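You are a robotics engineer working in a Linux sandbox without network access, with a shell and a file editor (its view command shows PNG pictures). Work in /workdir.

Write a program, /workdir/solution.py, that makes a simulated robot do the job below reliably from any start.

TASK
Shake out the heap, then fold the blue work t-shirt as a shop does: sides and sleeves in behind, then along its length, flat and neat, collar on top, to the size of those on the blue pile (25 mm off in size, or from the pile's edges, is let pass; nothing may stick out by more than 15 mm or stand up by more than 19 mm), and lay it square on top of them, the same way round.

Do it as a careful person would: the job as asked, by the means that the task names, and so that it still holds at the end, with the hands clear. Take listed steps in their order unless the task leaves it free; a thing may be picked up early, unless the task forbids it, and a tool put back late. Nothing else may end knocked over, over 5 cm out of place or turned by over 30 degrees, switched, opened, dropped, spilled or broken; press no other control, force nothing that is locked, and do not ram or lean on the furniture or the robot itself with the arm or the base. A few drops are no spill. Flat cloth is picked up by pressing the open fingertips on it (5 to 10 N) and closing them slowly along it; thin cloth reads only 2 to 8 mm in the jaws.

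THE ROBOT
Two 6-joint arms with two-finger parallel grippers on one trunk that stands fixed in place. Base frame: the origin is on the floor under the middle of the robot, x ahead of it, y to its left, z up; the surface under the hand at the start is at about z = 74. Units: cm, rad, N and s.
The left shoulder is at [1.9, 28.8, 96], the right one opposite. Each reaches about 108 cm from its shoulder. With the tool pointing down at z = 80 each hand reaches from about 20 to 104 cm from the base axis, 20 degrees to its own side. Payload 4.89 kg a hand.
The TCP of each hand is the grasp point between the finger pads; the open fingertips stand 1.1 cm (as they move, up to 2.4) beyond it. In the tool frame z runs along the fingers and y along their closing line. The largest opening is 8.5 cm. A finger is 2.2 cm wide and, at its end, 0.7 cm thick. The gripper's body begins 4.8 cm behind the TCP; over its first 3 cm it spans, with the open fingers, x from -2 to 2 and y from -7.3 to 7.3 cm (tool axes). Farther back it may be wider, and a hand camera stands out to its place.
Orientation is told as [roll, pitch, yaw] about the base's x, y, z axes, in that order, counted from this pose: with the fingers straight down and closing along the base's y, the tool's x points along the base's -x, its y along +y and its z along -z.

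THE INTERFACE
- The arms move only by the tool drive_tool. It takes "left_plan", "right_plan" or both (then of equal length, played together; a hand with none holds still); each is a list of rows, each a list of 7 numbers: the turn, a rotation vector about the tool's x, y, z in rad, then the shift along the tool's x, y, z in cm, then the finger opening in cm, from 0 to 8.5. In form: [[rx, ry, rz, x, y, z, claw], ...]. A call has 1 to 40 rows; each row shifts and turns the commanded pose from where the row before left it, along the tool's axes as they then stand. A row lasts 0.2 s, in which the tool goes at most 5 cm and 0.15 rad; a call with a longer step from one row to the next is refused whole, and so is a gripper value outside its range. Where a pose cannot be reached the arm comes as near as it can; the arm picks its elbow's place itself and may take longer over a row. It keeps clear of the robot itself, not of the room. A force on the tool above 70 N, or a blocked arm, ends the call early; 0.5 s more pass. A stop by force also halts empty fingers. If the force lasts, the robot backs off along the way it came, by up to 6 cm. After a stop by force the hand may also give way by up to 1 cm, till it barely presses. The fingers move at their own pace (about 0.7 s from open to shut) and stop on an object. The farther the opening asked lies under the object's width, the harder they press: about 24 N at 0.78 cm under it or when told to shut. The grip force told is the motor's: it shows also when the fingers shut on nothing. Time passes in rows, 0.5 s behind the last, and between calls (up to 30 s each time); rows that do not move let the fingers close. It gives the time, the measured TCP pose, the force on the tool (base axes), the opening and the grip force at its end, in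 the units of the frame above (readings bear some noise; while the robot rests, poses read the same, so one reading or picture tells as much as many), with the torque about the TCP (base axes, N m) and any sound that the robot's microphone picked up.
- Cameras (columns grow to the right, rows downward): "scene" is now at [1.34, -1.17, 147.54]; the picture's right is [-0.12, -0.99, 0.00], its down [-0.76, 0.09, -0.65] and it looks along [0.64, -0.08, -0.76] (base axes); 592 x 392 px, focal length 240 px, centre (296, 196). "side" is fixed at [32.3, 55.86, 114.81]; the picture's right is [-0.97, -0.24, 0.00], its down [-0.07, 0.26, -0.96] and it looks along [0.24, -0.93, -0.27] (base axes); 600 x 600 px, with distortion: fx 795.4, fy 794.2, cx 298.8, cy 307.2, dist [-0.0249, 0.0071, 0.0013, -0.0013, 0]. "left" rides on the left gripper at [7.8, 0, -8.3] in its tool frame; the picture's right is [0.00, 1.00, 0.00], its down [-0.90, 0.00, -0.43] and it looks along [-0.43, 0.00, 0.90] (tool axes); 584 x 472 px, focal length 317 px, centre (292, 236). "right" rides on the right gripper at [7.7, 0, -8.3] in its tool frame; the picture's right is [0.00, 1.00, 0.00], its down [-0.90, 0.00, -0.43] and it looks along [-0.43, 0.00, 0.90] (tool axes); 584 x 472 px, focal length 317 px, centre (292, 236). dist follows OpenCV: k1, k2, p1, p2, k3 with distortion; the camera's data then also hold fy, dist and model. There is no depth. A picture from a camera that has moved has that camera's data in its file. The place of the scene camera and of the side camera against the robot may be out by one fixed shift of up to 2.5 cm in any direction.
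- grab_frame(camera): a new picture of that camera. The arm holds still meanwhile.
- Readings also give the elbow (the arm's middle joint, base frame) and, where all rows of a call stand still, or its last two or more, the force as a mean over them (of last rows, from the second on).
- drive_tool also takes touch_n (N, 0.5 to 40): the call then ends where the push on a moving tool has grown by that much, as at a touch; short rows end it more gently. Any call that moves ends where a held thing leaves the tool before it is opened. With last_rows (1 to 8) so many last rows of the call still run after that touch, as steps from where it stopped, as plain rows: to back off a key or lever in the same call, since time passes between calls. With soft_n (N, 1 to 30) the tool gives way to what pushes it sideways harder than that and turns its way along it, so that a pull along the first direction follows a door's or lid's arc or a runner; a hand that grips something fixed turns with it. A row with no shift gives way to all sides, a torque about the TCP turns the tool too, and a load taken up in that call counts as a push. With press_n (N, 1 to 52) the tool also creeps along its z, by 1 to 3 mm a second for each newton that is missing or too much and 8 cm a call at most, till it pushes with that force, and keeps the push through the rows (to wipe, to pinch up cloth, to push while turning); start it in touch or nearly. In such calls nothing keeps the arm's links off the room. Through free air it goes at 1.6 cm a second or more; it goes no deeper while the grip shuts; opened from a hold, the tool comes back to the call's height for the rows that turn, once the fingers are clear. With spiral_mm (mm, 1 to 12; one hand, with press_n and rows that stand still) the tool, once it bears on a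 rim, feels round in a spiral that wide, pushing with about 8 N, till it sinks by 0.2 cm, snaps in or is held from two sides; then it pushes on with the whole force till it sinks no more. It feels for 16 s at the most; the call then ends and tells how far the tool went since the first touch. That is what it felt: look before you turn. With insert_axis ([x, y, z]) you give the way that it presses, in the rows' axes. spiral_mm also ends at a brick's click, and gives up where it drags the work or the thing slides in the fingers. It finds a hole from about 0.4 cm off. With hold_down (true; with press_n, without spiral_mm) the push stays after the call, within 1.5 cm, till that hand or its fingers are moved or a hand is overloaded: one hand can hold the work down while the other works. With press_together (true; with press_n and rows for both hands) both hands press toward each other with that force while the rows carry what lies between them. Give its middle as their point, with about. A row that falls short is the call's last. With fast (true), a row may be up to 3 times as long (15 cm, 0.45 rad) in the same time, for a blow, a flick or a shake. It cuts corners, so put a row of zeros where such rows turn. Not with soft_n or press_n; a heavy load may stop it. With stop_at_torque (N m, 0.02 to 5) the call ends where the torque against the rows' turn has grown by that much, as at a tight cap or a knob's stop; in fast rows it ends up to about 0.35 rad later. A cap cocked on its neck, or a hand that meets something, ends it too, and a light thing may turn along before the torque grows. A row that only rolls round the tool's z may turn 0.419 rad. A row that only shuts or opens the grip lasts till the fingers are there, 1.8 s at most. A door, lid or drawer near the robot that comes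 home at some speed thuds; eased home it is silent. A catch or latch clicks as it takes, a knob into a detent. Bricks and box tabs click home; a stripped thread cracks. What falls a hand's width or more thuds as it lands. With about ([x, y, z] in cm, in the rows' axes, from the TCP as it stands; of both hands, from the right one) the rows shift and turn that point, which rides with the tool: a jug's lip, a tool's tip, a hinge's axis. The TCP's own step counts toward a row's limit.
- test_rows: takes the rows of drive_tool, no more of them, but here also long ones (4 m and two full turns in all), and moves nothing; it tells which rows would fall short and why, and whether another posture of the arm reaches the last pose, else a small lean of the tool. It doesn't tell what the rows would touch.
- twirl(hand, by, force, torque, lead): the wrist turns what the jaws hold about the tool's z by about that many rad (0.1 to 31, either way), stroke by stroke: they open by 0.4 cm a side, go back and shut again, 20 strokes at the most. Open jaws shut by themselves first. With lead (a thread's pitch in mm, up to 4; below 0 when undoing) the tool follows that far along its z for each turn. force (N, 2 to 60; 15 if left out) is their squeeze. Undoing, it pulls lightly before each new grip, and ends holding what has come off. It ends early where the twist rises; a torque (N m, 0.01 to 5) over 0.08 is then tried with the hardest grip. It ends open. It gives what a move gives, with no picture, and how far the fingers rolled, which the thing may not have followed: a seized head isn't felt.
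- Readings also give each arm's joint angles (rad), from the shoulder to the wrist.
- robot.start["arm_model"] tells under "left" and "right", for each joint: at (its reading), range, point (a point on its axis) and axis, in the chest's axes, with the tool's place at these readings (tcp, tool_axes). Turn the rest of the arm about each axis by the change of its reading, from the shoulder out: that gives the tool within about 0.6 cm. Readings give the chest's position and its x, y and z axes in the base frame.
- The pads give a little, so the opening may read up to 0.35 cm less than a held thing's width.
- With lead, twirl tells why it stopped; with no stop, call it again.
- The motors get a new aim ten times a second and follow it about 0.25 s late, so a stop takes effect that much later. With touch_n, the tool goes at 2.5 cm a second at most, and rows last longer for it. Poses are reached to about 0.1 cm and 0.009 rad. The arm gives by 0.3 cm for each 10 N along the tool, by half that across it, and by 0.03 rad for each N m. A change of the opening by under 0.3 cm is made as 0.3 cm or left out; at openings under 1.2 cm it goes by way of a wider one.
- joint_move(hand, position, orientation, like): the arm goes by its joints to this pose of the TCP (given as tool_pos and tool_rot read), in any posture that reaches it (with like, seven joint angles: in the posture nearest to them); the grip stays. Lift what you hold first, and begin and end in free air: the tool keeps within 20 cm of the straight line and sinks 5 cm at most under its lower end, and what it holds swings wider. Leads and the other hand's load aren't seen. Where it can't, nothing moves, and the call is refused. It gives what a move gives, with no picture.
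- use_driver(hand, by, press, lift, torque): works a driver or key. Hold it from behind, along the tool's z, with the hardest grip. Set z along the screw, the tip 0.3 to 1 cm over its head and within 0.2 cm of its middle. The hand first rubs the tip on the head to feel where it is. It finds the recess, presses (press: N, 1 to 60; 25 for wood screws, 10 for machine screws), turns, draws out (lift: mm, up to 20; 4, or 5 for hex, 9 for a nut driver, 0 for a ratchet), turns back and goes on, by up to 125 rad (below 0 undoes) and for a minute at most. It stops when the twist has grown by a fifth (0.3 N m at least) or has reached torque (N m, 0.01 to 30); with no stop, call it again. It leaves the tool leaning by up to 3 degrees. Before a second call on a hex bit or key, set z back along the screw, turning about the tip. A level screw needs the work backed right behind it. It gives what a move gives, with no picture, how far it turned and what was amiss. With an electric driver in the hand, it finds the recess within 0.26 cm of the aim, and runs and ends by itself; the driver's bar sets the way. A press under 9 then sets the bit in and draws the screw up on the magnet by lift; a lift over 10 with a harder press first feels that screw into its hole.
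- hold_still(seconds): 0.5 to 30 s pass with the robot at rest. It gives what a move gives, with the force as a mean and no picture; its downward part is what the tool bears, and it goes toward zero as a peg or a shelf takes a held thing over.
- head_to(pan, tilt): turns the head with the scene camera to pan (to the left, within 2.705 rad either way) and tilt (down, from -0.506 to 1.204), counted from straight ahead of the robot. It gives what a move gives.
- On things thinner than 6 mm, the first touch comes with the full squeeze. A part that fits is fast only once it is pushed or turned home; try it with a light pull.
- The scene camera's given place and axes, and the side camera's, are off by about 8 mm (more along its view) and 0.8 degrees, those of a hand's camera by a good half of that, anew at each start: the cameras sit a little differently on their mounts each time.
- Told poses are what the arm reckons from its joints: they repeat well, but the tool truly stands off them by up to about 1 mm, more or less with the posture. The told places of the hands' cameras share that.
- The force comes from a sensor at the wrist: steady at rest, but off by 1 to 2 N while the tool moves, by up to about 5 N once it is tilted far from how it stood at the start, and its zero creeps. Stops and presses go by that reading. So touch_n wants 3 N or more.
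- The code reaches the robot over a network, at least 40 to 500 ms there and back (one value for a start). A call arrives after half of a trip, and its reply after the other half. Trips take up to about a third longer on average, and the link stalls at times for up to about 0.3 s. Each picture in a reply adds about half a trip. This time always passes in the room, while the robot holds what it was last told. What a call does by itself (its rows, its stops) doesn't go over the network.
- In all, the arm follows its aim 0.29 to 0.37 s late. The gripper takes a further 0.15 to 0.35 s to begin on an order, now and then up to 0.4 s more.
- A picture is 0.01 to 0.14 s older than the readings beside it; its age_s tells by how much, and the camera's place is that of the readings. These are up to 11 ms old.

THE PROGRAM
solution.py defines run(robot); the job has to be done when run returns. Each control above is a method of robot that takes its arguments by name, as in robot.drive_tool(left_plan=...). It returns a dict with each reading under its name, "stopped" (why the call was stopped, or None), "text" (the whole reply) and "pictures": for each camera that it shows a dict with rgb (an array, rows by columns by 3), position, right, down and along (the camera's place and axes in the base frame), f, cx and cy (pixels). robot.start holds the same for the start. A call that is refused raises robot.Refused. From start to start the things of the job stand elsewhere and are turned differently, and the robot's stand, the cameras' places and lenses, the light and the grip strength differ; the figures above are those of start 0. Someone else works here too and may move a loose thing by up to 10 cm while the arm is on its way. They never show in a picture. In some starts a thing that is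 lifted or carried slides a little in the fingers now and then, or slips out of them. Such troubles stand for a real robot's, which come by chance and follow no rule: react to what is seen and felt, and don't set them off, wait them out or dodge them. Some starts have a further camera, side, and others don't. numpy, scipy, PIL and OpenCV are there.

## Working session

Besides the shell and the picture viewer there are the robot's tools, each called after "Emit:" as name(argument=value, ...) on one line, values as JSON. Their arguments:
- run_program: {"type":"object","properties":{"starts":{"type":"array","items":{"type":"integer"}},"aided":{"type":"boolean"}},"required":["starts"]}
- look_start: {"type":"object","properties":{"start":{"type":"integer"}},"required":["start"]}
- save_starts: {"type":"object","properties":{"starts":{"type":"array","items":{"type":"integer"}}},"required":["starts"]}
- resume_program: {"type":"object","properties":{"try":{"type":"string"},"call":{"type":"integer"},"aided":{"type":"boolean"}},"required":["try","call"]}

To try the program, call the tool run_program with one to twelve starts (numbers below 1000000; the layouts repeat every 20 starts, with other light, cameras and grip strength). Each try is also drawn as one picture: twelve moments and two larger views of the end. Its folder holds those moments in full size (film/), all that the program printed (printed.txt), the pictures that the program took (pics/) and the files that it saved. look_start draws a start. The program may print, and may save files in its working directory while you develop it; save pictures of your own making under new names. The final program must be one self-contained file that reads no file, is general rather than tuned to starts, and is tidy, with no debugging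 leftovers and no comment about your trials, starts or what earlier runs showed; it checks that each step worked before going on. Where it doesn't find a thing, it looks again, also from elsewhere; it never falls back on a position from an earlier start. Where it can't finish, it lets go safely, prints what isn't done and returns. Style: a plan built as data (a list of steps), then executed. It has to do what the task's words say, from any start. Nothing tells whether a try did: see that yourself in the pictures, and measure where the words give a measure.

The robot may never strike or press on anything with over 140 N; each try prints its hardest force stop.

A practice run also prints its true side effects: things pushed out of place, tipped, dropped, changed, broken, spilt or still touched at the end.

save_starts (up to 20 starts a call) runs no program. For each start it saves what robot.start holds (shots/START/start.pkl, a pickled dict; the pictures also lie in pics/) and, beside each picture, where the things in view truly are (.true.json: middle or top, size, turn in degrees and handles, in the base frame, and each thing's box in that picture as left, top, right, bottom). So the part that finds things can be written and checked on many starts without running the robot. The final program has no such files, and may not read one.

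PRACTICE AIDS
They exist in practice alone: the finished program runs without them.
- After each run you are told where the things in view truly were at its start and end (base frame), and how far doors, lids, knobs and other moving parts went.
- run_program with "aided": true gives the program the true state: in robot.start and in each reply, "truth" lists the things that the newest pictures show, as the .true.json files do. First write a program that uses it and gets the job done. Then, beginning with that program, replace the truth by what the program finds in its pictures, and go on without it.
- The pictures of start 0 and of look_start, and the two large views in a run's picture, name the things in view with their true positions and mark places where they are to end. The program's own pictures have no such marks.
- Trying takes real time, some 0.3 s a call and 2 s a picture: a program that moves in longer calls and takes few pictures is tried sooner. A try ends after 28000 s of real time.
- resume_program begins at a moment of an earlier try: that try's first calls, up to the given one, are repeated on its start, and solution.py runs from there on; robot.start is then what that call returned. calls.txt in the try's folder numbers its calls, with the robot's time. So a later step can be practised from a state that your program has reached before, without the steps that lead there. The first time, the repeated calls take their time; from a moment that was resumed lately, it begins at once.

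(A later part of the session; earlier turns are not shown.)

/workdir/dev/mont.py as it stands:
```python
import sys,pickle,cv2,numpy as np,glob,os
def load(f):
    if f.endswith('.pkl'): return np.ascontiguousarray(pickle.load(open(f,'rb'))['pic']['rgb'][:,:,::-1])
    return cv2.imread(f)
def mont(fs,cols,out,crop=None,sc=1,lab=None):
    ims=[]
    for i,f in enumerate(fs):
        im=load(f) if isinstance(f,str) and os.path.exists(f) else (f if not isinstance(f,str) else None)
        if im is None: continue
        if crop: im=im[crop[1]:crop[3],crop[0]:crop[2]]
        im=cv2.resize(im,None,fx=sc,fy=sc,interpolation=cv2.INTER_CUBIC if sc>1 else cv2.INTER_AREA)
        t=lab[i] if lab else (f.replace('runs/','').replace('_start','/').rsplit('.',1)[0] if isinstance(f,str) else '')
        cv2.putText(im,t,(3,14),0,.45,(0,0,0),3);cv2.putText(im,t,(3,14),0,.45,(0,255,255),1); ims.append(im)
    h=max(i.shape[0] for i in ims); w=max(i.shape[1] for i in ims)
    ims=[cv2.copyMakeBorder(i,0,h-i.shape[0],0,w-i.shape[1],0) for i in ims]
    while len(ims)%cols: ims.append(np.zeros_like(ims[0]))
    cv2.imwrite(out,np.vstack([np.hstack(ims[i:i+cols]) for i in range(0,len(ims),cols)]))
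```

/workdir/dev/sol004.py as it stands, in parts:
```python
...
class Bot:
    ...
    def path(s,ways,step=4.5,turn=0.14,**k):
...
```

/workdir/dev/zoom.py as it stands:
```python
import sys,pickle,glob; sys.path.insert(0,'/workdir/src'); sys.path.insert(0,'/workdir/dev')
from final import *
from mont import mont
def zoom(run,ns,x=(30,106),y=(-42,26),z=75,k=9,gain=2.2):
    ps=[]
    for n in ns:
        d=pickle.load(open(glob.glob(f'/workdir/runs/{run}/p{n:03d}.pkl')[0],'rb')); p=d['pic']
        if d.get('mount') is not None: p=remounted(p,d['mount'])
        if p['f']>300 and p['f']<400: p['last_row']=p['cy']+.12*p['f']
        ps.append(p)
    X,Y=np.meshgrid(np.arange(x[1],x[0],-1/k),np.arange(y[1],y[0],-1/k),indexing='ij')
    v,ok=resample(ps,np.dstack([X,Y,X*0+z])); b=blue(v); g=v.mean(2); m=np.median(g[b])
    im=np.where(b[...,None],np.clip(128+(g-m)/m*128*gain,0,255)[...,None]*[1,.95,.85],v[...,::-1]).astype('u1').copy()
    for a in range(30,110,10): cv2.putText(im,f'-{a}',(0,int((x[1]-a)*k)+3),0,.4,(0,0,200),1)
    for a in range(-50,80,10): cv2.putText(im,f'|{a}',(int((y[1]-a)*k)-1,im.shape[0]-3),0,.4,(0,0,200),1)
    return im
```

```bash
cd /workdir; wc -l dev/sim.py dev/drive.py; cat dev/drive.py; sed -n 1,200p dev/sim.py; ls dev tmp/*.py; nproc; free -g
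```

```text
  102 dev/sim.py
   39 dev/drive.py
  141 total
import sys,os,time; sys.path.insert(0,'/workdir/dev'); sys.path.insert(0,'/workdir')
from sim import *
W='/workdir/tmp/m'+os.environ.get('W',''); os.makedirs(W,exist_ok=True); os.chdir(W); os.system('rm -f *.pkl')
import solution as S
def save(job,name): pickle.dump(job,open(f'/workdir/tmp/ck_{name}.pk','wb'))
def load(name):
    job=pickle.load(open(f'/workdir/tmp/ck_{name}.pk','rb')); job.arms.robot.film=[]; return job
def fresh(n,**kw):
    m=Sim(n,**kw); m.cl.place([36,-12],0); m.play({},100); job=S.Job(S.Arms(m)); S.find_pile(job); return job
def do(job,*fs):
    for f in fs:
        S._S['step']=f; S.log('STEP',f)
        try: getattr(S,f)(job)
        except S.Setback as e: print('SETBACK',f,e,flush=True)
def top(job,k=5,x=(30,106),y=(-46,28),under=False):
    m=job.arms.robot
    return shot(m,k,x,y,X=m.cl.x*[1,1,-1]+[0,0,148] if under else None)
def sideview(cl,X,k=5,x=(25,110),z=(72,125)): return render(cl,z,(-x[1],-x[0]),k,X=np.c_[X[:,2],-X[:,0],-X[:,1]])[0]
def endview(cl,X,k=5,y=(-50,35),z=(72,125)): return render(cl,z,y,k,X=np.c_[X[:,2],X[:,1],-X[:,0]])[0]
def out(ims,cols): mont(ims,cols,'/workdir/tmp/a.png')
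def marks(im,pose,f):
    for h,(x,Q) in pose.items():
        a,b,c,d=(tuple(int(v) for v in f(p)) for p in (x+Q[:,2]*2.4,x-Q[:,2]*5,x+Q[:,2]*2.4+Q[:,1],x+Q[:,2]*2.4-Q[:,1])); cv2.line(im,a,b,(0,0,255),1); cv2.line(im,c,d,(0,255,0),2)
    return im
def strip(m,idx,k=3.2,x=(30,106),y=(-36,20),z=(72,115)):
    ims=[]
    for i in idx:
        n,X,pose=m.film[i]; a=marks(render(m.cl,x,y,k,X=X)[0],pose,lambda p:((y[1]-p[1])*k,(x[1]-p[0])*k)); b=marks(endview(m.cl,X,k,y,z),pose,lambda p:((y[1]-p[1])*k,(z[1]-p[2])*k))
        im=np.vstack([a,b]); cv2.putText(im,f'{i} #{n}',(2,12),0,.4,(255,255,255),1); ims.append(im)
    return ims
def part(job,sel,k=5,x=(30,76),y=(-32,12),under=False):
    cl=copy.copy(job.arms.robot.cl); cl.T=cl.T[sel(cl.P[cl.T].mean(1))]
    return render(cl,x,y,k,X=cl.x*[1,1,-1] if under else None)[0]
def par(f,args):
    import multiprocessing as mp
    with mp.Pool(2) as p: return p.map(f,args,1)
def label(im,t):
    for i in range(0,len(t),36): cv2.putText(im,t[i:i+36],(2,11+i//3),0,.36,(255,255,255),1)
    return im
"""The kinematic mock with my cloth model under it."""
import os; os.environ['OMP_NUM_THREADS']=os.environ['OPENBLAS_NUM_THREADS']='1'
import sys; sys.path.insert(0,'/workdir/dev')
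import mock,inspect,copy
from mock import KMock,ARM,Rot,caps,segd,camera,pile_of,R2,pickle,R0
import cloth; from cloth import *
from mont import mont
class Box:
    def __init__(s,c,a): s.c,s.a=c,a
    def covers(s,P): return (np.abs((P-s.c)@R2(s.a))<[18.3,14]).all(1)
def draw(cl,p,bg,flip):
    X=cl.x-p['position']; z=X@p['along']; U=np.c_[p['cx']+p['f']*(X@p['right'])/np.maximum(z,1),p['cy']+p['f']*(X@p['down'])/np.maximum(z,1)]; H,W=bg.shape[:2]
    Z=np.zeros((H,W)); ID=np.full((H,W),-1); UV=np.zeros((H,W,2)); N=cross(X[cl.T[:,1]]-X[cl.T[:,0]],X[cl.T[:,2]]-X[cl.T[:,0]]); N/=np.linalg.norm(N,axis=1)[:,None]+1e-9
    for t,tri in enumerate(cl.T):
        if z[tri].min()<2: continue
        u=U[tri]; lo=np.maximum(np.floor(u.min(0)).astype(int),0); hi=np.minimum(np.ceil(u.max(0)).astype(int)+1,(W,H)); a,b=u[1]-u[0],u[2]-u[0]; D=a[0]*b[1]-a[1]*b[0]
        if (hi<=lo).any() or abs(D)<1e-3: continue
        px,py=np.arange(lo[0],hi[0])[None]-u[0,0],np.arange(lo[1],hi[1])[:,None]-u[0,1]; q=(px*b[1]-py*b[0])/D; r=(py*a[0]-px*a[1])/D; B=np.dstack([1-q-r,q,r])
        w=B@(1/z[tri]); sl=np.s_[lo[1]:hi[1],lo[0]:hi[0]]; m=(B.min(2)>-.03)&(w>Z[sl]); Z[sl][m]=w[m]; ID[sl][m]=t; UV[sl][m]=B[m]@cl.P[tri]
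    face=dot(N,X[cl.T[:,0]])<0; sh=.55+.45*np.abs(N@[.25,.25,.93]); col=np.array([62,90,130.])*(sh[ID]*(1+.04*np.sin(UV[...,1]*2*np.pi/1.24)))[...,None]
    col[(face[ID]==flip)&(np.abs(UV[...,0]-16)<1.8)&(np.abs(UV[...,1])<6)]=(220,140,90)
    ID[(ID>=0)&(Z<1e-3)]=-1
    return np.where((ID>=0)[...,None],col,bg).astype('u1')
class Sim(KMock):
    def __init__(s,n,flip=False,**kw):
        KMock.__init__(s,n,None); s.cl=Cloth(**{**dict(hinge=1,c=2),**kw}); c,a=pile_of(n); s.cl.pile=(Box(c,a),77.8); s.tex=mock.texture([],(c,a)); s.flip=flip
        s.pose={h:ARM[h].fk(s.q[h])[:2] for h in ARM}; s.aim={h:[s.pose[h]]*30 for h in ARM}; s.jaw=dict(s.w); s.tie={}; s.film=[]; s.quiet=0; s.F={h:np.zeros(3) for h in ARM}; s.gap=9; s.clock=0; s.layers={}; s.verbose=1
    def rep(s,**k):
        o=KMock.rep(s,**k)
        for h in ARM: o[h+'_grip_width']=s.w[h] or (.33*s.layers[h] if h in s.tie else 0.); o[h+'_wrist_force']=s.F[h].tolist()
        return o
    def grab_frame(s,camera):
        p=mock.camera(s,camera); a=mock.render(p,s.tex,74)['rgb']; b=mock.render(p,s.tex,77.3)['rgb']; isp=lambda i:(i[...,1]<140.5)&(np.abs(i[...,2].astype(int)-i[...,0])>30)
        a[isp(a)]=(150,146,130); a[isp(b)]=b[isp(b)]; return s.rep(pictures={camera:{**p,'rgb':draw(s.cl,p,a,s.flip)}})
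    def fingers(s):
        F=[]
        for h in ARM:
            x,Q=s.pose[h]; tip=2.4-1.3*(s.jaw[h]/8.5)**2; L=np.array([(a,b*(s.jaw[h]/2+.35),tip-.4-c) for a in(-.7,.7) for b in(-1,1) for c in(0,.9,1.8,3)])
            F.append(x+L@Q.T+(0 if h not in s.tie and s.jaw[h]>1.5 and not s.pressing else [0,0,500]))
        return np.vstack(F)
    pressing=False
    def touch(s,_): return False
    def tick(s):
        cl=s.cl; F0=s.fingers(); old=dict(s.pose)
        for h in ARM:
            A=s.aim[h]=s.aim[h][-30:]; u,_,v=np.linalg.svd(np.mean([a[1] for a in A],0)); s.pose[h]=(np.mean([a[0] for a in A],0),u@v); s.jaw[h]+=np.clip(s.w[h]-s.jaw[h],-.1,.1)
            if h in s.tie and s.jaw[h]>1.0 and s.w[h]>0: del s.tie[h]; s.F[h]=np.zeros(3)
        F1=s.fingers(); F0=np.where(np.abs(F1-F0)>50,F1,F0); ties=[]; s.clock+=1
        for h,t in s.tie.items():
            L0=t['L']+(t['L0']-t['L'])*t['u']; t['u']=max(t['u']-.012,0); L1=t['L']+(t['L0']-t['L'])*t['u']; X1=s.pose[h][0]+L1@s.pose[h][1].T
            ties.append((t['W'],t['Wt'],old[h][0]+L0@old[h][1].T,X1,t['k'])); s.F[h]=-(t['k']*(X1-t['W']@cl.x)).sum(0)/2.4e6
        if not ties and s.quiet>25 and cKDTree(cl.x).query(F1,distance_upper_bound=2)[0].min()>2: return
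        cl.step(8,F0=F0,F1=F1,ties=ties); s.quiet=s.quiet+1 if np.percentile(np.abs(cl.v).max(1),99)<1.5 and not ties else 0
        if s.clock%25==0: s.film.append((s.n+1,cl.x.astype('f'),{h:s.pose[h] for h in ARM}))
    def under(s,X):
        tri=s.cl.x[s.cl.T]; a,b,r=tri[:,1,:2]-tri[:,0,:2],tri[:,2,:2]-tri[:,0,:2],X[:2]-tri[:,0,:2]; D=a[:,0]*b[:,1]-a[:,1]*b[:,0]+1e-9
        p,q=(r[:,0]*b[:,1]-r[:,1]*b[:,0])/D,(r[:,1]*a[:,0]-r[:,0]*a[:,1])/D; B=np.c_[1-p-q,p,q]; t=np.where(B.min(1)>=0)[0]; return t,B[t]
    def grip(s,h,opening):
        x,Q=s.pose[h]; tip=x+Q[:,2]*2.2; ey=Q[:,1]*[1,1,0]; ey/=np.linalg.norm(ey); ex=np.cross(ey,[0,0,-1]); rows=[]; L=[]; n=0
        for a in(-.8,.8):
            for b,to,up in((-.38,-.25,0),(0,0,.3*opening),(.38,.25,0)):
                t,B=s.under(tip+ex*a+ey*b*opening); n=max(n,len(t)); z=dot(B,s.cl.x[s.cl.T[t],2])
                for r,k in enumerate(np.argsort(z)): w=np.zeros(s.cl.n); w[s.cl.T[t[k]]]=B[k]; rows.append(w); L.append(tip+ex*a+ey*to*(1+r*1.5)+[0,0,up+.45*r+.15])
        if not rows: return
        W=sp.csr_matrix(np.array(rows)); s.layers[h]=n; s.tie[h]=dict(W=W,Wt=W.T.tocsr(),L=(np.array(L)-x)@Q,L0=(W@s.cl.x-x)@Q,u=1.,k=1.6e6/max(np.linalg.eigvalsh((W@W.T).toarray()).max(),1))
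        if s.verbose: print('   grip',h,'layers',n,np.unique((W@s.cl.P/3).round()*3,axis=0).astype(int).tolist())
    def hold_still(s,seconds):
        s.play({},int(seconds/.008)); s.t+=seconds; return s.rep()
    def play(s,goal,n,stop=None):
        st={h:s.aim[h][-1] for h in ARM}; rv={h:Rot.from_matrix(st[h][1].T@goal[h][1]).as_rotvec() for h in goal}
        for k in range(1,n+1):
            for h in ARM: s.aim[h].append((st[h][0]+(goal[h][0]-st[h][0])*k/n,st[h][1]@Rot.from_rotvec(rv[h]*k/n).as_matrix()) if h in goal else st[h])
            s.tick()
            if stop and stop(): return True
    def drive_tool(s,fast=False,**k):
        pl={h:k[h+'_plan'] for h in ARM if h+'_plan' in k}; N=len(list(pl.values())[0]); cur={h:ARM[h].fk(s.q[h])[:2] for h in pl}; w0=dict(s.w); s.pressing='press_n' in k
        if s.pressing:
            for h in pl:
                x,Q=cur[h]; tip=x+Q[:,2]*2.3; d=(tip[2]-s.cl.ground(tip[None])[0])/-Q[2,2]; cur[h]=(x+Q[:,2]*min(d,.3)-[0,0,max(d-.3,0)*-Q[2,2]],Q); s.q[h]=ARM[h].ik(*cur[h],s.q[h])[0]
            s.play(cur,40)
            for h in pl:
                if pl[h][-1][6]==0: s.w[h]=0; s.grip(h,w0[h])
            s.play({},110); s.t+=5; s.pressing=False; return s.rep()
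        f0=dict(s.F); q0=dict(s.q); hit=False
        def touched():
            return any(np.linalg.norm(s.F[h][:2])>.95 or s.pose[h][0][2]-2.4<s.cl.ground(s.pose[h][0][None]+[0,0,9])[0]-.25 for h in pl)
        for i in range(N):
            for h in pl: r=np.array(pl[h][i]); x,Q=cur[h]; cur[h]=(x+Q@r[3:6],Q@Rot.from_rotvec(r[:3]).as_matrix()); s.w[h]=r[6]
            still=all(not np.any(np.abs(pl[h][i][:6])>1e-4) for h in pl) and any(abs(s.w[h]-s.jaw[h])>1 for h in pl)
            if s.play(cur,50 if 'touch_n' in k else 80 if still else 25,touched if 'touch_n' in k else None): hit=True; break
        w=dict(s.w); s.n-=1; KMock.drive_tool(s,fast,**{a:(v[:i+1] if a.endswith('plan') else v) for a,v in k.items()}); s.w=w
        if hit:
            for h in pl: s.q[h]=ARM[h].ik(*s.pose[h],s.q[h])[0]; s.aim[h]=[s.pose[h]]*30
        s.play({},80); return s.rep(stopped='touch' if hit else None)
    def heap(s,seed):
        r=np.random.default_rng(seed); cl=s.cl; cl.place([36,-10],0); i=np.array([r.integers(cl.n)]); a=cl.x[i].copy(); b=np.array([[59,-6,145.]])
        for k in range(200): cl.step(8,[(i,a+(b-a)*k/200)])
        for k in range(330): cl.step(8,[(i,b+[4*np.sin(k/25+seed),4*np.cos(k/33),-k/5])])
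        for k in range(100): cl.step(8)
def shot(s,k=5,x=(28,110),y=(-54,66),X=None):
    im,Z=render(s.cl,x,y,k,X=X); b=s.cl.pile[0]; C=np.array([(-18.3,-14),(18.3,-14),(18.3,14),(-18.3,14)])@R2(b.a).T+b.c
    cv2.polylines(im,[np.c_[(y[1]-C[:,1])*k,(x[1]-C[:,0])*k].astype('i4')],True,(0,200,0),1); cv2.putText(im,f'top {Z.max():.1f} med {np.median(Z[Z>0]):.1f}',(5,im.shape[0]-6),0,.45,(255,255,255),1); return im
tmp/b14.py
tmp/c1.py
tmp/c2.py
tmp/e1.py
tmp/e2.py
tmp/e3.py
tmp/e4.py
tmp/geo.py
tmp/s1.py
tmp/s2.py
tmp/s3.py
tmp/s4.py
tmp/s5.py
tmp/s6.py
tmp/s7.py
tmp/s8.py
tmp/sol_keep.py
tmp/t1.py
tmp/t2.py
tmp/t3.py
tmp/t4.py
tmp/t5.py
tmp/t6.py
tmp/t7.py
tmp/t8.py
tmp/t9.py

dev:
base.py
cloth.py
drive.py
ed.py
expA.py
expB.py
expC.py
fit0.py
hooks.py
kin.py
kmock.py
lib0.py
lib1.py
mock.py
mont.py
see0.py
show.py
sim.py
sol004.py
v.py
var.py
zoom.py
2
               total        used        free      shared  buff/cache   available
Mem:               3           0           3           0           0           3
Swap:              0           0           0
```

```bash
cd /workdir; python -c "
import sys; sys.path.insert(0,'dev')
from zoom import *
import cv2
ims=[]
for k,n in ((1,141),(3,129),(4,141),(7,129)):
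    for j in (0,1):
        im=cv2.imread(f'runs/014_start{k}/s{n+j}_scene.jpg'); im=im[40:330,0:290]; im=(255*(im/255.)**.75).astype('u1'); ims.append(cv2.resize(im,None,fx=1.45,fy=1.45,interpolation=cv2.INTER_CUBIC))
mont(ims[0::2]+ims[1::2],4,'tmp/a.png')
import glob,re
ims=[]
for k in (1,3,4,7):
    fs=sorted(glob.glob(f'runs/014_start{k}/v*'))
    for tag in ('lay_face_down','fold_sides','fold_length'):
        f=[f for f in fs if tag in f][-1]; n=int(re.findall(r'v(\d+)',f)[0]); ims.append(zoom(f'014_start{k}',(n-2,n),k=4.6))
    f=[f for f in fs if 'pile' in f][0]; n=int(re.findall(r'v(\d+)',f)[0]); ims.append(zoom(f'014_start{k}',(n-6,n-4),x=(30,90),y=(18,72),z=80,k=5.8))
mont(ims,8,'tmp/b.png',sc=.8)
"
```

```text
(no output)
```

View /workdir/tmp/a.png

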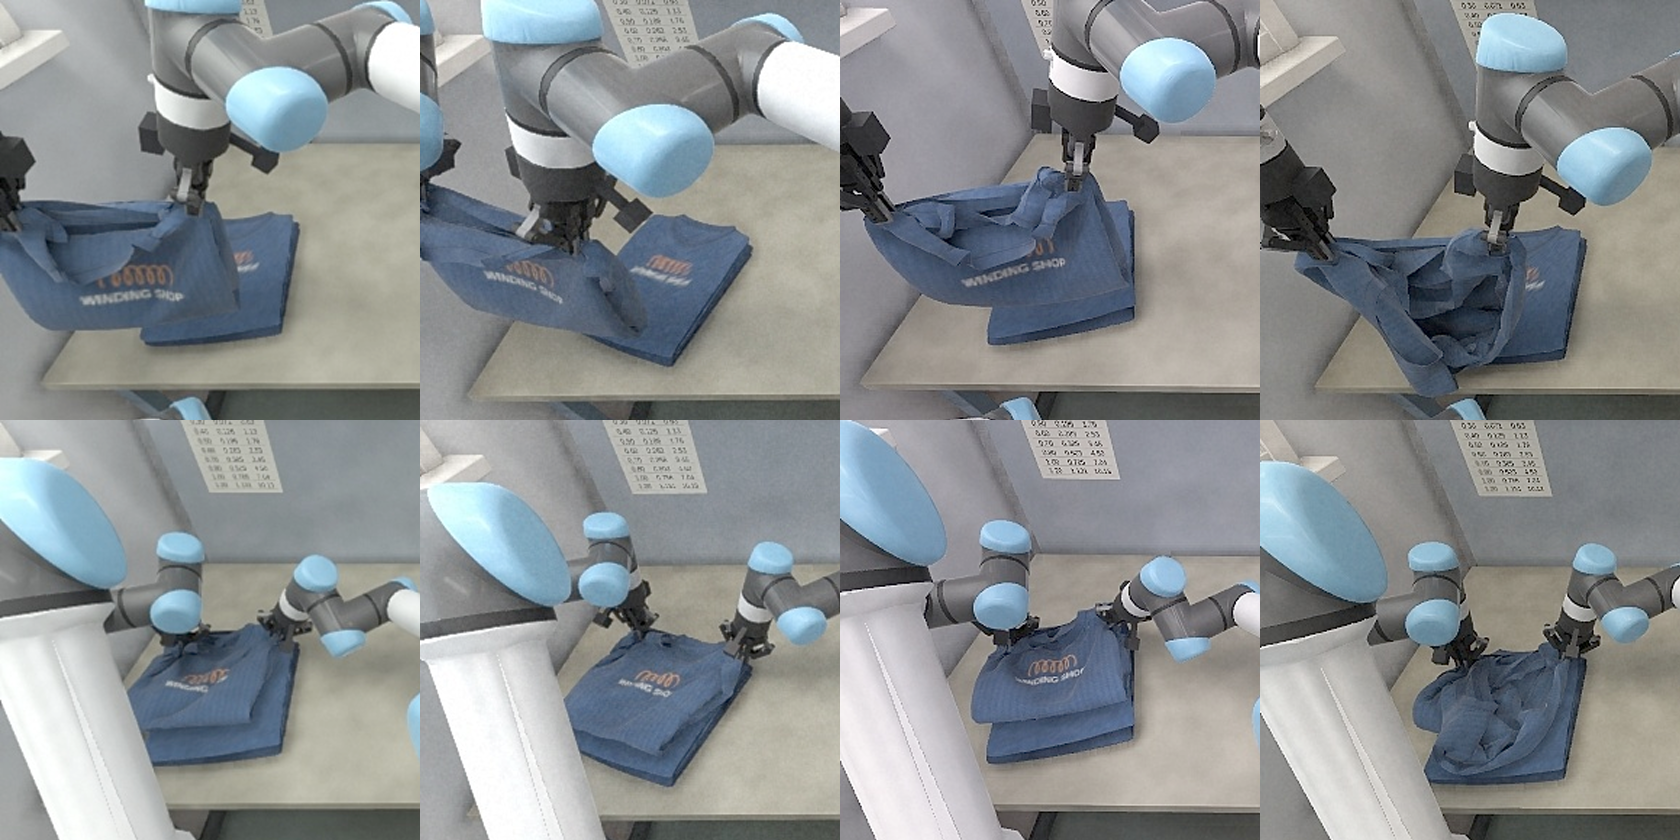

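View /workdir/tmp/b.png

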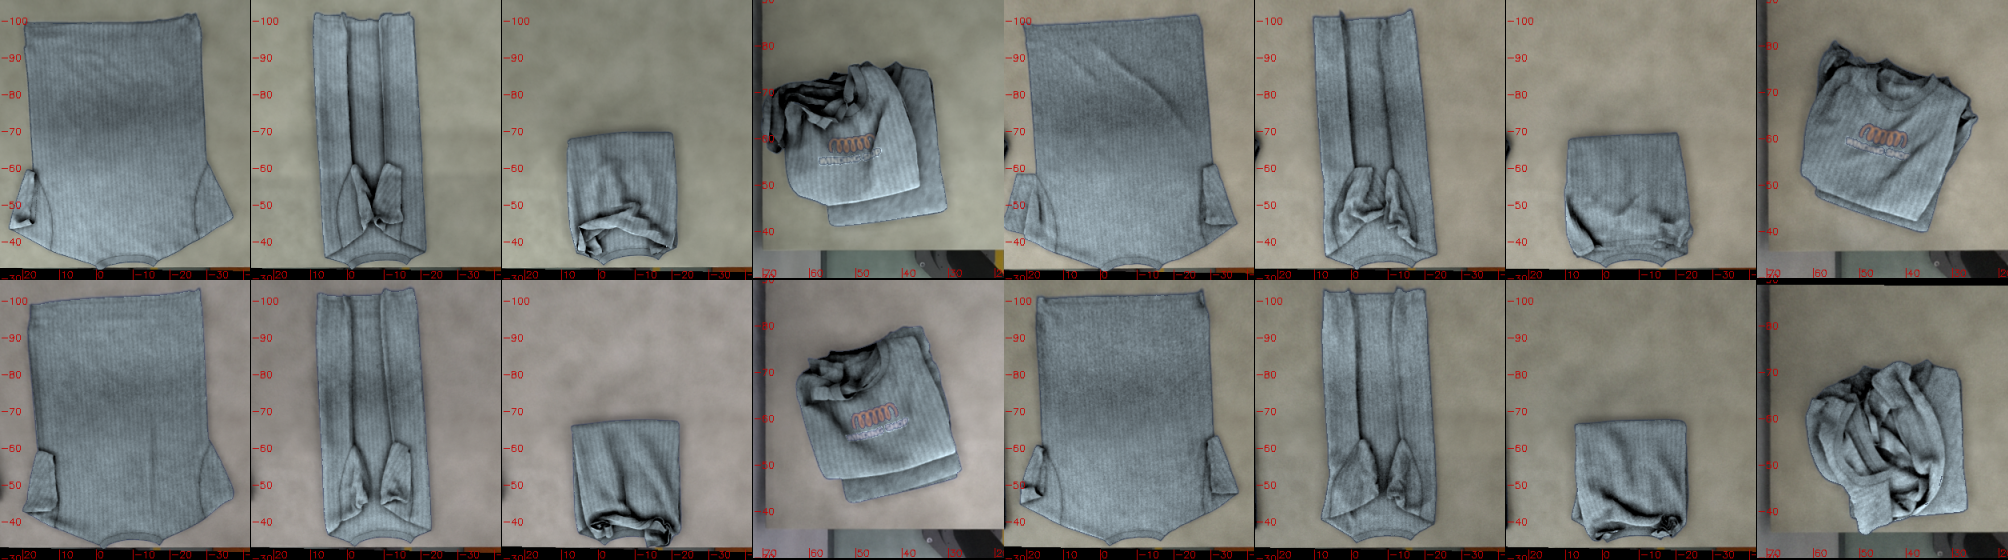

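```bash
cd /workdir/runs; for d in 005_start0 006_start6 007_start4 008_start4 009_start4 010_start4 011_start4 012_start4 013_start5; do echo "$d $(stat -c %y $d/solution.py | cut -c12-19) -> $(stat -c %y $d/film.png | cut -c12-19) calls $(wc -l < $d/calls.txt) first: $(grep -m1 -o 't=[0-9.]*' $d/log.txt) last: $(grep -o ' t=[0-9.]*' $d/log.txt | tail -1) real: $(grep -o ' r=[0-9]*' $d/log.txt | cut -c4- | paste -sd+ | bc)"; done; head -5 012_start4/calls.txt; tail -3 012_start4/calls.txt; head -20 012_start4/printed.txt; cat ../dev/kin.py | head -60
```

```text
005_start0 11:39:28 -> 00:00:00 calls 2 first:  last:  real: 
006_start6 11:40:33 -> 00:00:00 calls 2 first:  last:  real: 
007_start4 11:53:01 -> 00:00:00 calls 86 first: t=83.5
t=2.5 last:  t=217.1 real: 
008_start4 12:39:22 -> 00:00:00 calls 100 first: t=84.0
t=3.0 last:  t=226.8 real: 
009_start4 13:06:33 -> 00:00:00 calls 105 first: t=84.0
t=3.0 last:  t=223.8 real: 
010_start4 13:44:05 -> 00:00:00 calls 149 first: t=82.3
t=1.3 last:  t=355.9 real: 
011_start4 14:42:17 -> 00:00:00 calls 157 first: t=82.3
t=1.3 last:  t=293.0 real: 
012_start4 15:54:26 -> 00:00:00 calls 2 first:  last:  real: 
013_start5 15:56:01 -> 00:00:00 calls 2 first:  last:  real: 
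1 1.2 s head_to
2 5.9 s hold_still
1 1.2 s head_to
2 5.9 s hold_still
begin 1798300468.8380415
end 1798300473.6320953
import numpy as np,pickle
from scipy.spatial.transform import Rotation as Rot
R0=np.diag([-1.,1,-1])
def rot(roll=0,pitch=0,yaw=0): return Rot.from_euler('xyz',[roll,pitch,yaw]).as_matrix()@R0
def rodr(a,t):
    K=np.array([[0,-a[2],a[1]],[a[2],0,-a[0]],[-a[1],a[0],0]]); return np.eye(3)+np.sin(t)*K+(1-np.cos(t))*K@K
class Arm:
    def __init__(s,m,chest=(0,0,96)):
        I=[0,1,3,4,5,6]
        s.q0=np.array(m['at'])[I]; s.rng=np.array(m['range'])[I]; s.pt=np.array(m['point'])[I]+chest; s.ax=np.array(m['axis'])[I]; s.ax/=np.linalg.norm(s.ax,axis=1)[:,None]
        s.tcp=np.array(m['tcp'])+chest; s.R=Rot.from_matrix(np.array(m['tool_axes']).T).as_matrix()
    def fk(s,q):
        R=np.eye(3); t=np.zeros(3); P=[];A=[]
        for i in range(6):
            p=R@s.pt[i]+t; a=R@s.ax[i]; P.append(p);A.append(a)
            M=rodr(a,q[i]-s.q0[i]); R=M@R; t=M@(t-p)+p
        return R@s.tcp+t,R@s.R,np.array(P),np.array(A)
    def ik(s,p,R,q,it=60):
        q=np.array(q,float)
        for _ in range(it):
            x,Q,P,A=s.fk(q); e=np.r_[p-x,30*Rot.from_matrix(R@Q.T).as_rotvec()]
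            if np.abs(e).max()<.02: break
            J=np.vstack([np.cross(A,x-P).T,30*A.T])
            d=J.T@np.linalg.solve(J@J.T+4*np.eye(6),e); d*=min(1,.3/np.abs(d).max())
            q=np.clip(q+d,s.rng[:,0],s.rng[:,1])
        return q,np.linalg.norm(e)
    def follow(s,poses,q=None):
        q=s.q0 if q is None else q; x,Q,_,_=s.fk(q); out=[]
        for p,R in poses:
            p=np.array(p,float); rv=Rot.from_matrix(Q.T@R).as_rotvec(); n=int(max(np.linalg.norm(p-x)/4,np.linalg.norm(rv)/.12))+1; w=0; m5=9
            for i in range(1,n+1):
                q,e=s.ik(x+(p-x)*i/n,Q@Rot.from_rotvec(rv*i/n).as_matrix(),q); w=max(w,e); m5=min(m5,abs(np.sin(q[4])))
            x,Q=p,R; out.append((q,w,m5))
        return out
am=pickle.load(open('/workdir/shots/0/start.pkl','rb'))['arm_model']
ARM={h:Arm(am[h]) for h in am}grep: 005_start0/log.txt: No such file or directory
grep: 005_start0/log.txt: No such file or directory
grep: 005_start0/log.txt: No such file or directory
bash: bc: command not found
grep: 006_start6/log.txt: No such file or directory
grep: 006_start6/log.txt: No such file or directory
bash: bc: command not found
grep: 006_start6/log.txt: No such file or directory
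bash: bc: command not found
bash: bc: command not found
bash: bc: command not found
bash: bc: command not found
bash: bc: command not found
grep: 012_start4/log.txt: No such file or directory
grep: 012_start4/log.txt: No such file or directory
bash: bc: command not found
grep: 012_start4/log.txt: No such file or directory
grep: 013_start5/log.txt: No such file or directory
grep: 013_start5/log.txt: No such file or directory
bash: bc: command not found
grep: 013_start5/log.txt: No such file or directory
```

```bash
cd /workdir; cat dev/cloth.py; cat dev/kmock.py; cat tmp/s5.py tmp/s8.py; which gcc cc g++ clang tcc rustc go; python -c "import numba" ; python -c "import mujoco"; python -V; pip list 2>/dev/null | head -40
```

```text
"""My own rough cloth model, for trying fold paths quickly."""
import numpy as np,cv2,scipy.sparse as sp
from scipy.spatial import Delaunay,cKDTree
HALF=np.array([(2.4,0),(2,4),(0,7.9),(6.8,21),(15.3,35),(28.4,28.8),(28,23.8),(68.5,23.8)]); OUT=np.vstack([HALF,HALF[:0:-1]*[1,-1]])
def dot(a,b): return np.einsum('ij,ij->i',a,b)
def cross(a,b): return np.stack([a[:,1]*b[:,2]-a[:,2]*b[:,1],a[:,2]*b[:,0]-a[:,0]*b[:,2],a[:,0]*b[:,1]-a[:,1]*b[:,0]],1)
def mesh(h):
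    B=np.vstack([np.linspace(a,b,max(int(round(np.linalg.norm(b-a)/h)),1),endpoint=False) for a,b in zip(OUT,np.roll(OUT,-1,0))])
    hy=23.8/round(23.8/h); hx=40.5/round(40.5/h); G=np.array([(68.5-i*hx,j*hy) for i in range(60) for j in range(-30,31)])
    ins=lambda P:np.array([cv2.pointPolygonTest(OUT.astype('f'),(float(x),float(y)),True) for x,y in P])
    P=np.vstack([B,G[ins(G)>.55*h]]); T=Delaunay(P+np.random.default_rng(0).normal(0,1e-3,P.shape)).simplices
    T=T[ins(P[T].mean(1))>.1]; a,b=P[T[:,1]]-P[T[:,0]],P[T[:,2]]-P[T[:,0]]; A=(a[:,0]*b[:,1]-a[:,1]*b[:,0])/2
    T[A<0]=T[A<0][:,::-1]; return P,T[np.abs(A)>.1]
class Cloth:
    def __init__(s,h=2.2,c=2.4,thick=.5,mu=.6,mus=.5,comp=.03,drag=2.5,dt=.001,hinge=0,dead=0):
        s.__dict__.update(locals()); s.P,s.T=P,T=mesh(h); n=s.n=len(P); s.h=h
        a,b=P[T[:,1]]-P[T[:,0]],P[T[:,2]]-P[T[:,0]]; A=(a[:,0]*b[:,1]-a[:,1]*b[:,0])/2
        s.m=np.maximum(np.bincount(T.ravel(),np.repeat(A/3,3),n),.6*h*h)[:,None]; E={}
        for t,tri in enumerate(T):
            for k in range(3): E.setdefault(tuple(sorted((tri[k],tri[(k+1)%3]))),[]).append((tri[(k+2)%3],t))
        s.E=e=np.array(list(E)); s.D=sp.csr_matrix((np.tile([-1.,1],len(e)),e.ravel(),np.arange(len(e)+1)*2),(len(e),n)); s.Dt=s.D.T.tocsr(); s.L=np.linalg.norm(s.D@P,axis=1)
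        s.rim=np.array([k for k,v in E.items() if len(v)==1])
        cot=lambda u,v:u@v/abs(u[0]*v[1]-u[1]*v[0]); I=[];V=[]
        for (i,j),v in E.items():
            if len(v)<2: continue
            (k,t),(l,u)=v; c1,c2,c3,c4=cot(P[j]-P[i],P[k]-P[i]),cot(P[j]-P[i],P[l]-P[i]),cot(P[i]-P[j],P[k]-P[j]),cot(P[i]-P[j],P[l]-P[j])
            I.append([i,j,k,l]); V.append(np.array([c3+c4,c1+c2,-c1-c3,-c2-c4])/np.sqrt(A[t]+A[u]))
        K=sp.csr_matrix((np.ravel(V),np.ravel(I),np.arange(len(I)+1)*4),(len(I),n)); s.Q=(K.T@K).tocsr()
        y=P[:,0]**2/2; z=P[:,1]**2/2; kb=981*c**3*A.sum()/((y@s.Q@y+z@s.Q@z)/2); s.Q*=kb
        s.H=H=np.array(I); s.kh=kb*np.linalg.norm(P[H[:,1]]-P[H[:,0]],axis=1)**2/np.array([A[v[0][1]]+A[v[1][1]] for v in E.values() if len(v)==2]); s.th=np.zeros(len(H))
        s.Ht=sp.csr_matrix((np.ones(H.size),(H.T.ravel(),np.arange(H.size))),(n,H.size)); s.cnt=0; s.plastic=np.zeros(len(H)); s.yld=9
        s.k=.22*h*h/dt**2; s.x=np.c_[P,np.full(n,74+thick/2)]; s.v=np.zeros((n,3)); s.held={}; s.keys=np.zeros(0,int); s.sg=np.zeros(0); s.ts=np.zeros((0,3))
        s.S=sp.vstack([sp.eye(n),abs(s.D)[s.L>.9*h]/2]).tocsr()[:n]; s.far=np.linalg.norm(P[:,None]-P[T].mean(1)[None],axis=2)>1.25*h; s.pile=None
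        del s.s
    def ground(s,x):
        z=np.where((x[:,0]>33)&(x[:,0]<109)&(x[:,1]>-54),74.,-50.)
        if s.pile is not None: z=np.where(s.pile[0].covers(x[:,:2])&(x[:,2]>s.pile[1]-.8),s.pile[1],z)
        return z+s.thick/2
    def contacts(s,F):
        X=np.vstack([s.x,F]); n=s.n; tri=s.x[s.T]; m=cKDTree(X).sparse_distance_matrix(cKDTree(tri.mean(1)),.8*s.h+.6,output_type='ndarray'); p,t=m['i'],m['j']
        ok=(p>=n)|s.far[np.minimum(p,n-1),t]; p,t=p[ok],t[ok]
        a,b=tri[:,1]-tri[:,0],tri[:,2]-tri[:,0]; N=cross(a,b); nn=dot(N,N)[:,None]+1e-9; U,W=cross(b,N)/nn,cross(N,a)/nn; N/=np.sqrt(nn)
        r=X[p]-tri[t,0]; u,w,d=dot(r,U[t]),dot(r,W[t]),dot(r,N[t]); B=np.c_[1-u-w,u,w]
        ok=(B.min(1)>-.1)&(np.abs(d)<s.thick+.5); p,t,B,d=p[ok],t[ok],B[ok],d[ok]
        key=p*10000+t; o=np.argsort(key); key,p,t,B,d=key[o],p[o],t[o],B[o],d[o]; sg=np.where(d>0,1.,-1.); ts=np.zeros((len(p),3))
        if len(s.keys):
            j=np.minimum(np.searchsorted(s.keys,key),len(s.keys)-1); old=s.keys[j]==key; ts[old]=s.ts[j[old]]; keep=old&(np.abs(d)<.6*s.thick); sg[keep]=s.sg[j[keep]]
        s.keys,s.sg,s.ts=key,sg,ts; s.N=N[t]*sg[:,None]
        s.J=sp.csr_matrix((np.c_[np.ones(len(p)),-B].ravel(),np.c_[p,s.T[t]].ravel(),np.arange(len(p)+1)*4),(len(p),len(X))); s.Jt=s.J.T.tocsr()[:n]
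        cnt=abs(s.J).T@(d*sg<s.thick+.15); s.kc=.25*s.h**2/s.dt**2/np.maximum(np.maximum(cnt[p],cnt[s.T[t]].max(1)),3)
    def step(s,n,pins=(),F0=np.zeros((0,3)),F1=np.zeros((0,3)),ties=()):
        """n substeps; pins: (vertices, where they are to be at the end); F0, F1: finger spheres at the start and end."""
        dt=s.dt; s.contacts(F0); FV=(F1-F0)/(n*dt); g=s.ground(s.x); pv=[(i,(X-s.x[i])/(n*dt)) for i,X in pins]
        for k in range(n):
            x,v=s.x,s.v; d=s.D@x; l=np.sqrt(dot(d,d))+1e-9; e=l-s.L; kk=np.where(e>0,s.k,s.k*s.comp)
            f=-(s.Dt@(d*((kk*e+s.k*dt*.12*dot(s.D@v,d)/l)/l)[:,None]))-s.Q@(x+v*.003)
            if len(s.keys):
                gap=s.thick-dot(s.J@np.vstack([x,F0+FV*k*dt]),s.N); rv=s.J@np.vstack([v,FV]); vn=dot(rv,s.N); fn=np.maximum(s.kc*(np.minimum(gap,.15)-vn*dt*1.5),0)*(gap>0)
                vt=rv-vn[:,None]*s.N; s.ts+=vt*dt; lim=s.mus*fn/s.kc; s.ts*=np.minimum(1,lim/(np.sqrt(dot(s.ts,s.ts))+1e-12))[:,None]
                ft=s.ts+vt*dt; ft*=(s.kc*np.minimum(1,lim/(np.sqrt(dot(ft,ft))+1e-12)))[:,None]; f+=s.Jt@(fn[:,None]*s.N-ft)
            if s.hinge: f+=s.bend(x)
            for W,Wt,X0,X1,kt in ties:
                ft=kt*(X0+(X1-X0)*k/n-W@x+((X1-X0)/(n*dt)-W@v)*dt*1.2); f+=Wt@ft
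            v=v*(1-s.drag*dt)+f*dt/s.m; v[:,2]-=981*dt
            j=np.maximum(np.minimum((g-x[:,2])/dt,5)-v[:,2],0); side=(x[:,2]<73.3)&(g>0); j[side]=0; v[:,2]+=j; v[side,0]=np.minimum(v[side,0],-5)
            v[:,:2]*=np.maximum(0,1-s.mu*j/(np.hypot(v[:,0],v[:,1])+1e-9))[:,None]
            for i,u in pv: v[i]=u
            s.v=v; s.x=x+v*dt
    def bend(s,x):
        """what a torque linear in the angle adds to the quadratic model"""
        s.cnt+=1
        if s.cnt%2==0 and not s.dead: return s.fb
        a,b,c,d=(x[i] for i in s.H.T); e=b-a; n1,n2=cross(e,c-a),cross(d-a,e); L=np.sqrt(dot(e,e)); q1,q2=np.maximum(dot(n1,n1),4),np.maximum(dot(n2,n2),4)
        th=np.arctan2(dot(cross(n1,n2),e)/L,dot(n1,n2)); th=s.th+(th-s.th+np.pi)%(2*np.pi)-np.pi; th=np.where(np.abs(th)>3.6,(th+np.pi)%(2*np.pi)-np.pi,th); s.th=th
        s.plastic=np.clip(s.plastic,th-s.dead,th+s.dead); tq=s.kh*(s.hinge*(th-np.sin(th))+3*(th-s.plastic)); u1,u2=n1*(tq*L/q1)[:,None],n2*(tq*L/q2)[:,None]; t1,t2=(dot(c-a,e)/L**2)[:,None],(dot(d-a,e)/L**2)[:,None]
        s.fb=s.Ht@np.vstack([-(1-t1)*u1-(1-t2)*u2,-t1*u1-t2*u2,u1,u2]); return s.fb
    def place(s,origin,angle):
        c,si=np.cos(angle),np.sin(angle); s.x[:,:2]=s.P@np.array([[c,si],[-si,c]])+origin
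def render(cl,x=(28,108),y=(-50,32),k=5,view=None,X=None):
    X=cl.x if X is None else X
    if view is not None: X=view(X)
    U=np.c_[(y[1]-X[:,1])*k,(x[1]-X[:,0])*k]; H,W=int((x[1]-x[0])*k),int((y[1]-y[0])*k); Z=np.full((H,W),-1e3); ID=np.full((H,W),-1); S=np.zeros((H,W))
    N=cross(X[cl.T[:,1]]-X[cl.T[:,0]],X[cl.T[:,2]]-X[cl.T[:,0]]); N/=np.linalg.norm(N,axis=1)[:,None]+1e-9
    for t,tri in enumerate(cl.T):
        u=U[tri]; lo=np.maximum(np.floor(u.min(0)).astype(int),0); hi=np.minimum(np.ceil(u.max(0)).astype(int)+1,(W,H)); a,b=u[1]-u[0],u[2]-u[0]; D=a[0]*b[1]-a[1]*b[0]
        if (hi<=lo).any() or abs(D)<1e-3: continue
        px,py=np.arange(lo[0],hi[0])[None]-u[0,0],np.arange(lo[1],hi[1])[:,None]-u[0,1]; p=(px*b[1]-py*b[0])/D; q=(py*a[0]-px*a[1])/D
        z=X[tri[0],2]*(1-p-q)+X[tri[1],2]*p+X[tri[2],2]*q; sl=np.s_[lo[1]:hi[1],lo[0]:hi[0]]; m=(p>=-.01)&(q>=-.01)&(p+q<=1.01)&(z>Z[sl]); Z[sl][m]=z[m]; ID[sl][m]=t
    n=N[ID]; up=n[...,2]>0; n=n*np.where(up,1,-1)[...,None]; sh=np.clip(n@[.35,.35,.87],.15,1)[...,None]
    im=np.where((ID>=0)[...,None],sh*np.where(up[...,None],[230,190,150],[150,200,235]),[110,115,115]).astype('u1')
    Zc=np.maximum(Z,X[:,2].min()); im[np.maximum(np.abs(Zc-np.roll(Zc,1,0)),np.abs(Zc-np.roll(Zc,1,1)))>.42]//=2
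    return np.ascontiguousarray(im),Z
import sys,os; sys.path.insert(0,'/workdir/dev')
from kin import *
import kin,pickle
def segd(a,b,c,d):
    t=np.linspace(0,1,9)[:,None]; return np.linalg.norm((a+t*(b-a))[:,None]-(c+t*(d-c))[None],axis=2).min()
def caps(h,q):
    x,Q,P,A=ARM[h].fk(q); o=A[1]*(1 if h=='left' else -1)
    return [(P[1],P[2]-o*13.2,6),(P[2],P[3],5),(P[3]+o*3,P[4],4.5),(P[4]+(P[4]-x+Q[:,2]*24.2)*.3,x-Q[:,2]*24.2,4.2),(x-Q[:,2]*27,x-Q[:,2]*9,4.2),(x-Q[:,2]*8,x,3),(x+Q@[7.8,0,-8.3],x+Q@[7.8,0,-8.3],2.5),(x+Q@[0,5,-6],x+Q@[0,-5,-6],2.3)],P
class KMock:
    class Refused(Exception): pass
    def __init__(s,n,pics):
        s.start=pickle.load(open(f'/workdir/shots/{n}/start.pkl','rb')); s.t=0; s.pics=pics; s.n=0
        s.start['truth']=__import__('json').load(open(f'/workdir/shots/{n}/pics/000_scene.true.json'))['things']
        s.q={h:np.array(s.start[h+'_joint angles'])[[0,1,3,4,5,6]] for h in ARM}; s.w={h:8.5 for h in ARM}
    def rep(s,**k):
        s.n+=1; o=dict(t=round(s.t,1),stopped=None,text='',pictures={})
        for h in ARM:
            x,Q,_,_=ARM[h].fk(s.q[h]); o[h+'_tool_pos']=x.round(2).tolist(); o[h+'_tool_rot']=Rot.from_matrix(Q@R0.T).as_euler('xyz').tolist(); o[h+'_grip_width']=max(s.w[h],.35); o[h+'_wrist_force']=[0,0,0]
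        return {**o,**k}
    def head_to(s,**k): s.t+=1.2; return s.rep()
    def hold_still(s,seconds): s.t+=seconds; return s.rep()
    def grab_frame(s,camera):
        d=s.pics(camera,s); return s.rep(pictures={camera:d['pic']},truth=d['truth'])
    def drive_tool(s,fast=False,**k):
        pl={h:k[h+'_plan'] for h in ARM if h+'_plan' in k}; cur={h:ARM[h].fk(s.q[h])[:2] for h in pl}; N=len(list(pl.values())[0]); assert N<=40; msgs={}
        for i in range(N):
            for h in pl:
                r=np.array(pl[h][i]); assert np.linalg.norm(r[:3])<=.15*(3 if fast else 1)+1e-6 and np.linalg.norm(r[3:6])<=5*(3 if fast else 1)+1e-6 and 0<=r[6]<=8.5,r
                x,Q=cur[h]; cur[h]=(x+Q@r[3:6],Q@Rot.from_rotvec(r[:3]).as_matrix()); s.w[h]=r[6]
                q,e=ARM[h].ik(*cur[h],s.q[h]); dq=np.abs(q-s.q[h]).max(); s.q[h]=q
                if e>.4: msgs[h+' short']=(i,round(e,1),cur[h][0].round())
                if dq>.7: msgs[h+' jointstep']=(i,round(dq,2))
                if abs(np.sin(q[4]))<.2: msgs[h+' singular']=(i,)
            C={h:caps(h,s.q[h]) for h in ARM}
            if C['right'][1][3][1]<-52.5: msgs['right wall']=(i,C['right'][1][3].round())
            if C['left'][1][3][1]>61: msgs['left wall']=(i,C['left'][1][3].round())
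            for h in ARM:
                for a,b_,r in C[h][0]:
                    for p in (a,b_):
                        if p[0]+r>83 and p[2]+r>131: msgs[h+' shelf']=(i,p.round())
            g=min((segd(a,b_,c,d)-r-r2,ia,ib) for ia,(a,b_,r) in enumerate(C['left'][0]) for ib,(c,d,r2) in enumerate(C['right'][0]))
            if g[0]<4 and g[0]<msgs.get('arms',(0,[9]))[1][0]: msgs['arms']=(i,np.round(g,1).tolist())
                
            if 'touch_n' in k and s.touch(s): break
        s.t+=N*.2+.7
        if msgs: print('call',s.n+1,[f.function for f in __import__('inspect').stack()[4:8]],msgs)
        if 'touch_n' in k: return s.rep(stopped='touch')
        return s.rep()
import sys; sys.path.insert(0,'/workdir/dev')
from drive import *
base=dict(S.TUNE)
def f(a):
    name,kw=a; S.TUNE.clear(); S.TUNE.update(base); S.TUNE.update(kw); job=load('strip_'+name); job.arms.robot.verbose=0; do(job,'fold_length'); m=job.arms.robot
    held=[i for i,fr in enumerate(m.film) if fr[0]==m.film[0][0]+2][-1]; X,Y=(30,76),(-32,12)
    ims=[label(render(m.cl,X,Y,5,X=m.film[held][1])[0],name+str(list(kw.items())).replace("'",'').replace(' ','')),top(job,5,X,Y),part(job,lambda P:P[:,0]>38,under=True)]
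    do(job,'lay_on_pile'); ims.append(top(job,5,(36,82),(22,66))); ims.append(top(job,5,(36,82),(22,66),under=True))
    return np.vstack(ims)
V=eval(sys.argv[1]); out(par(f,[(n,v) for n in sys.argv[2] for v in V]),9)
import sys; sys.path.insert(0,'/workdir/dev')
from drive import *
from solution import *
def mk(name):
    job=load('strip_'+name); job.arms.robot.verbose=0; do(job,'fold_length'); S.look_at_pile(job); save(job,'pack_'+name)
def f(a):
    name,kw=a; T=dict(along=7.0,inset=2,op=6,y0=np.pi,s=(.85,.65,.5,.5,.25,0),inw=0,inw2=0,end=1.3); T.update(kw)
    job=load('pack_'+name); arms=job.arms; m=arms.robot; shirt=job.shirt; along=T['along']; s=T['s']
    pile, drop, top_ = job.pile, shirt.length - along, job.pile_z + FINGERTIP
    points = {h: shirt.at(along, SIDE[h] * (edge(shirt, job.cloth, along + 1, SIDE[h]) - T['inset'])) for h in HANDS}
    S.pinch(arms,{h:(points[h],shirt.angle-SIDE[h]*T['y0']) for h in HANDS},z=BENCH_Z + 0.6, opening=T['op'], force=9)
    span, end = size(points['left'] - points['right']), along + (pile.length - shirt.length) / 2
    def lift(along, z, spin, inw): return arms.abreast(shirt.at(along), z, span, shirt.angle, spin * np.pi, inw, step=6)
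    def lay(along, up, spin, step=4):
        way = arms.abreast(pile.at(along), top_ + up, span, nearest_angle(pile.angle + np.pi, 0), spin * np.pi, T['inw2'], step=step); way['right']['lean'] = (0, max(0.4,T['inw2'])); return way
    arms.move([lift(along + 2, BENCH_Z + 8, s[0],T['inw']), lift(along + 12, BENCH_Z + 21, s[1],T['inw']),lift(shirt.length - 6, BENCH_Z + drop + 1,s[2],T['inw']), lift(shirt.length - 6, top_ + drop + 5,s[2],T['inw']),lay(end + drop + 1, drop + 4, s[2],step=6), {'rows': 7}])
    X=m.cl.x.copy(); im0=render(m.cl,(76,122),(22,66),5,X=np.c_[X[:,2],X[:,1],-X[:,0]])[0]
    arms.move([lay(end + drop + 0.5, drop - 1,s[2]), lay(end + 0.6 * drop, 0.75 * drop,s[3]), lay(end + 0.25 * drop, 0.38 * drop, s[4]),lay(end + 2, 4, s[5]), lay(end, T['end'], s[5], step=2)])
    im1=top(job,5,(36,82),(22,66))
    outward = {h: to(by=[*(-3 * SIDE[h] * left_of(heading(pile.angle))), 0.4]) for h in HANDS}
    arms.move([each(claw=4.5), {**outward, 'rows': 2}, each(by=[-3, 0, 12])])
    return np.vstack([label(im0,name+str(list(kw.items())).replace("'",'').replace(' ','')),im1,top(job,5,(36,82),(22,66))])
if __name__=='__main__':
    if sys.argv[1]=='mk': par(mk,'abc')
    else: V=eval(sys.argv[1]); mont(par(f,[(n,v) for n in sys.argv[2] for v in V]),8,'/workdir/tmp/'+sys.argv[3])
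Python 3.13.15which: no gcc in (/usr/local/sbin:/usr/local/bin:/usr/sbin:/usr/bin:/sbin:/bin)
which: no cc in (/usr/local/sbin:/usr/local/bin:/usr/sbin:/usr/bin:/sbin:/bin)
which: no g++ in (/usr/local/sbin:/usr/local/bin:/usr/sbin:/usr/bin:/sbin:/bin)
which: no clang in (/usr/local/sbin:/usr/local/bin:/usr/sbin:/usr/bin:/sbin:/bin)
which: no tcc in (/usr/local/sbin:/usr/local/bin:/usr/sbin:/usr/bin:/sbin:/bin)
which: no rustc in (/usr/local/sbin:/usr/local/bin:/usr/sbin:/usr/bin:/sbin:/bin)
which: no go in (/usr/local/sbin:/usr/local/bin:/usr/sbin:/usr/bin:/sbin:/bin)
Traceback (most recent call last):
  File "<string>", line 1, in <module>
    import numba
ModuleNotFoundError: No module named 'numba'
```

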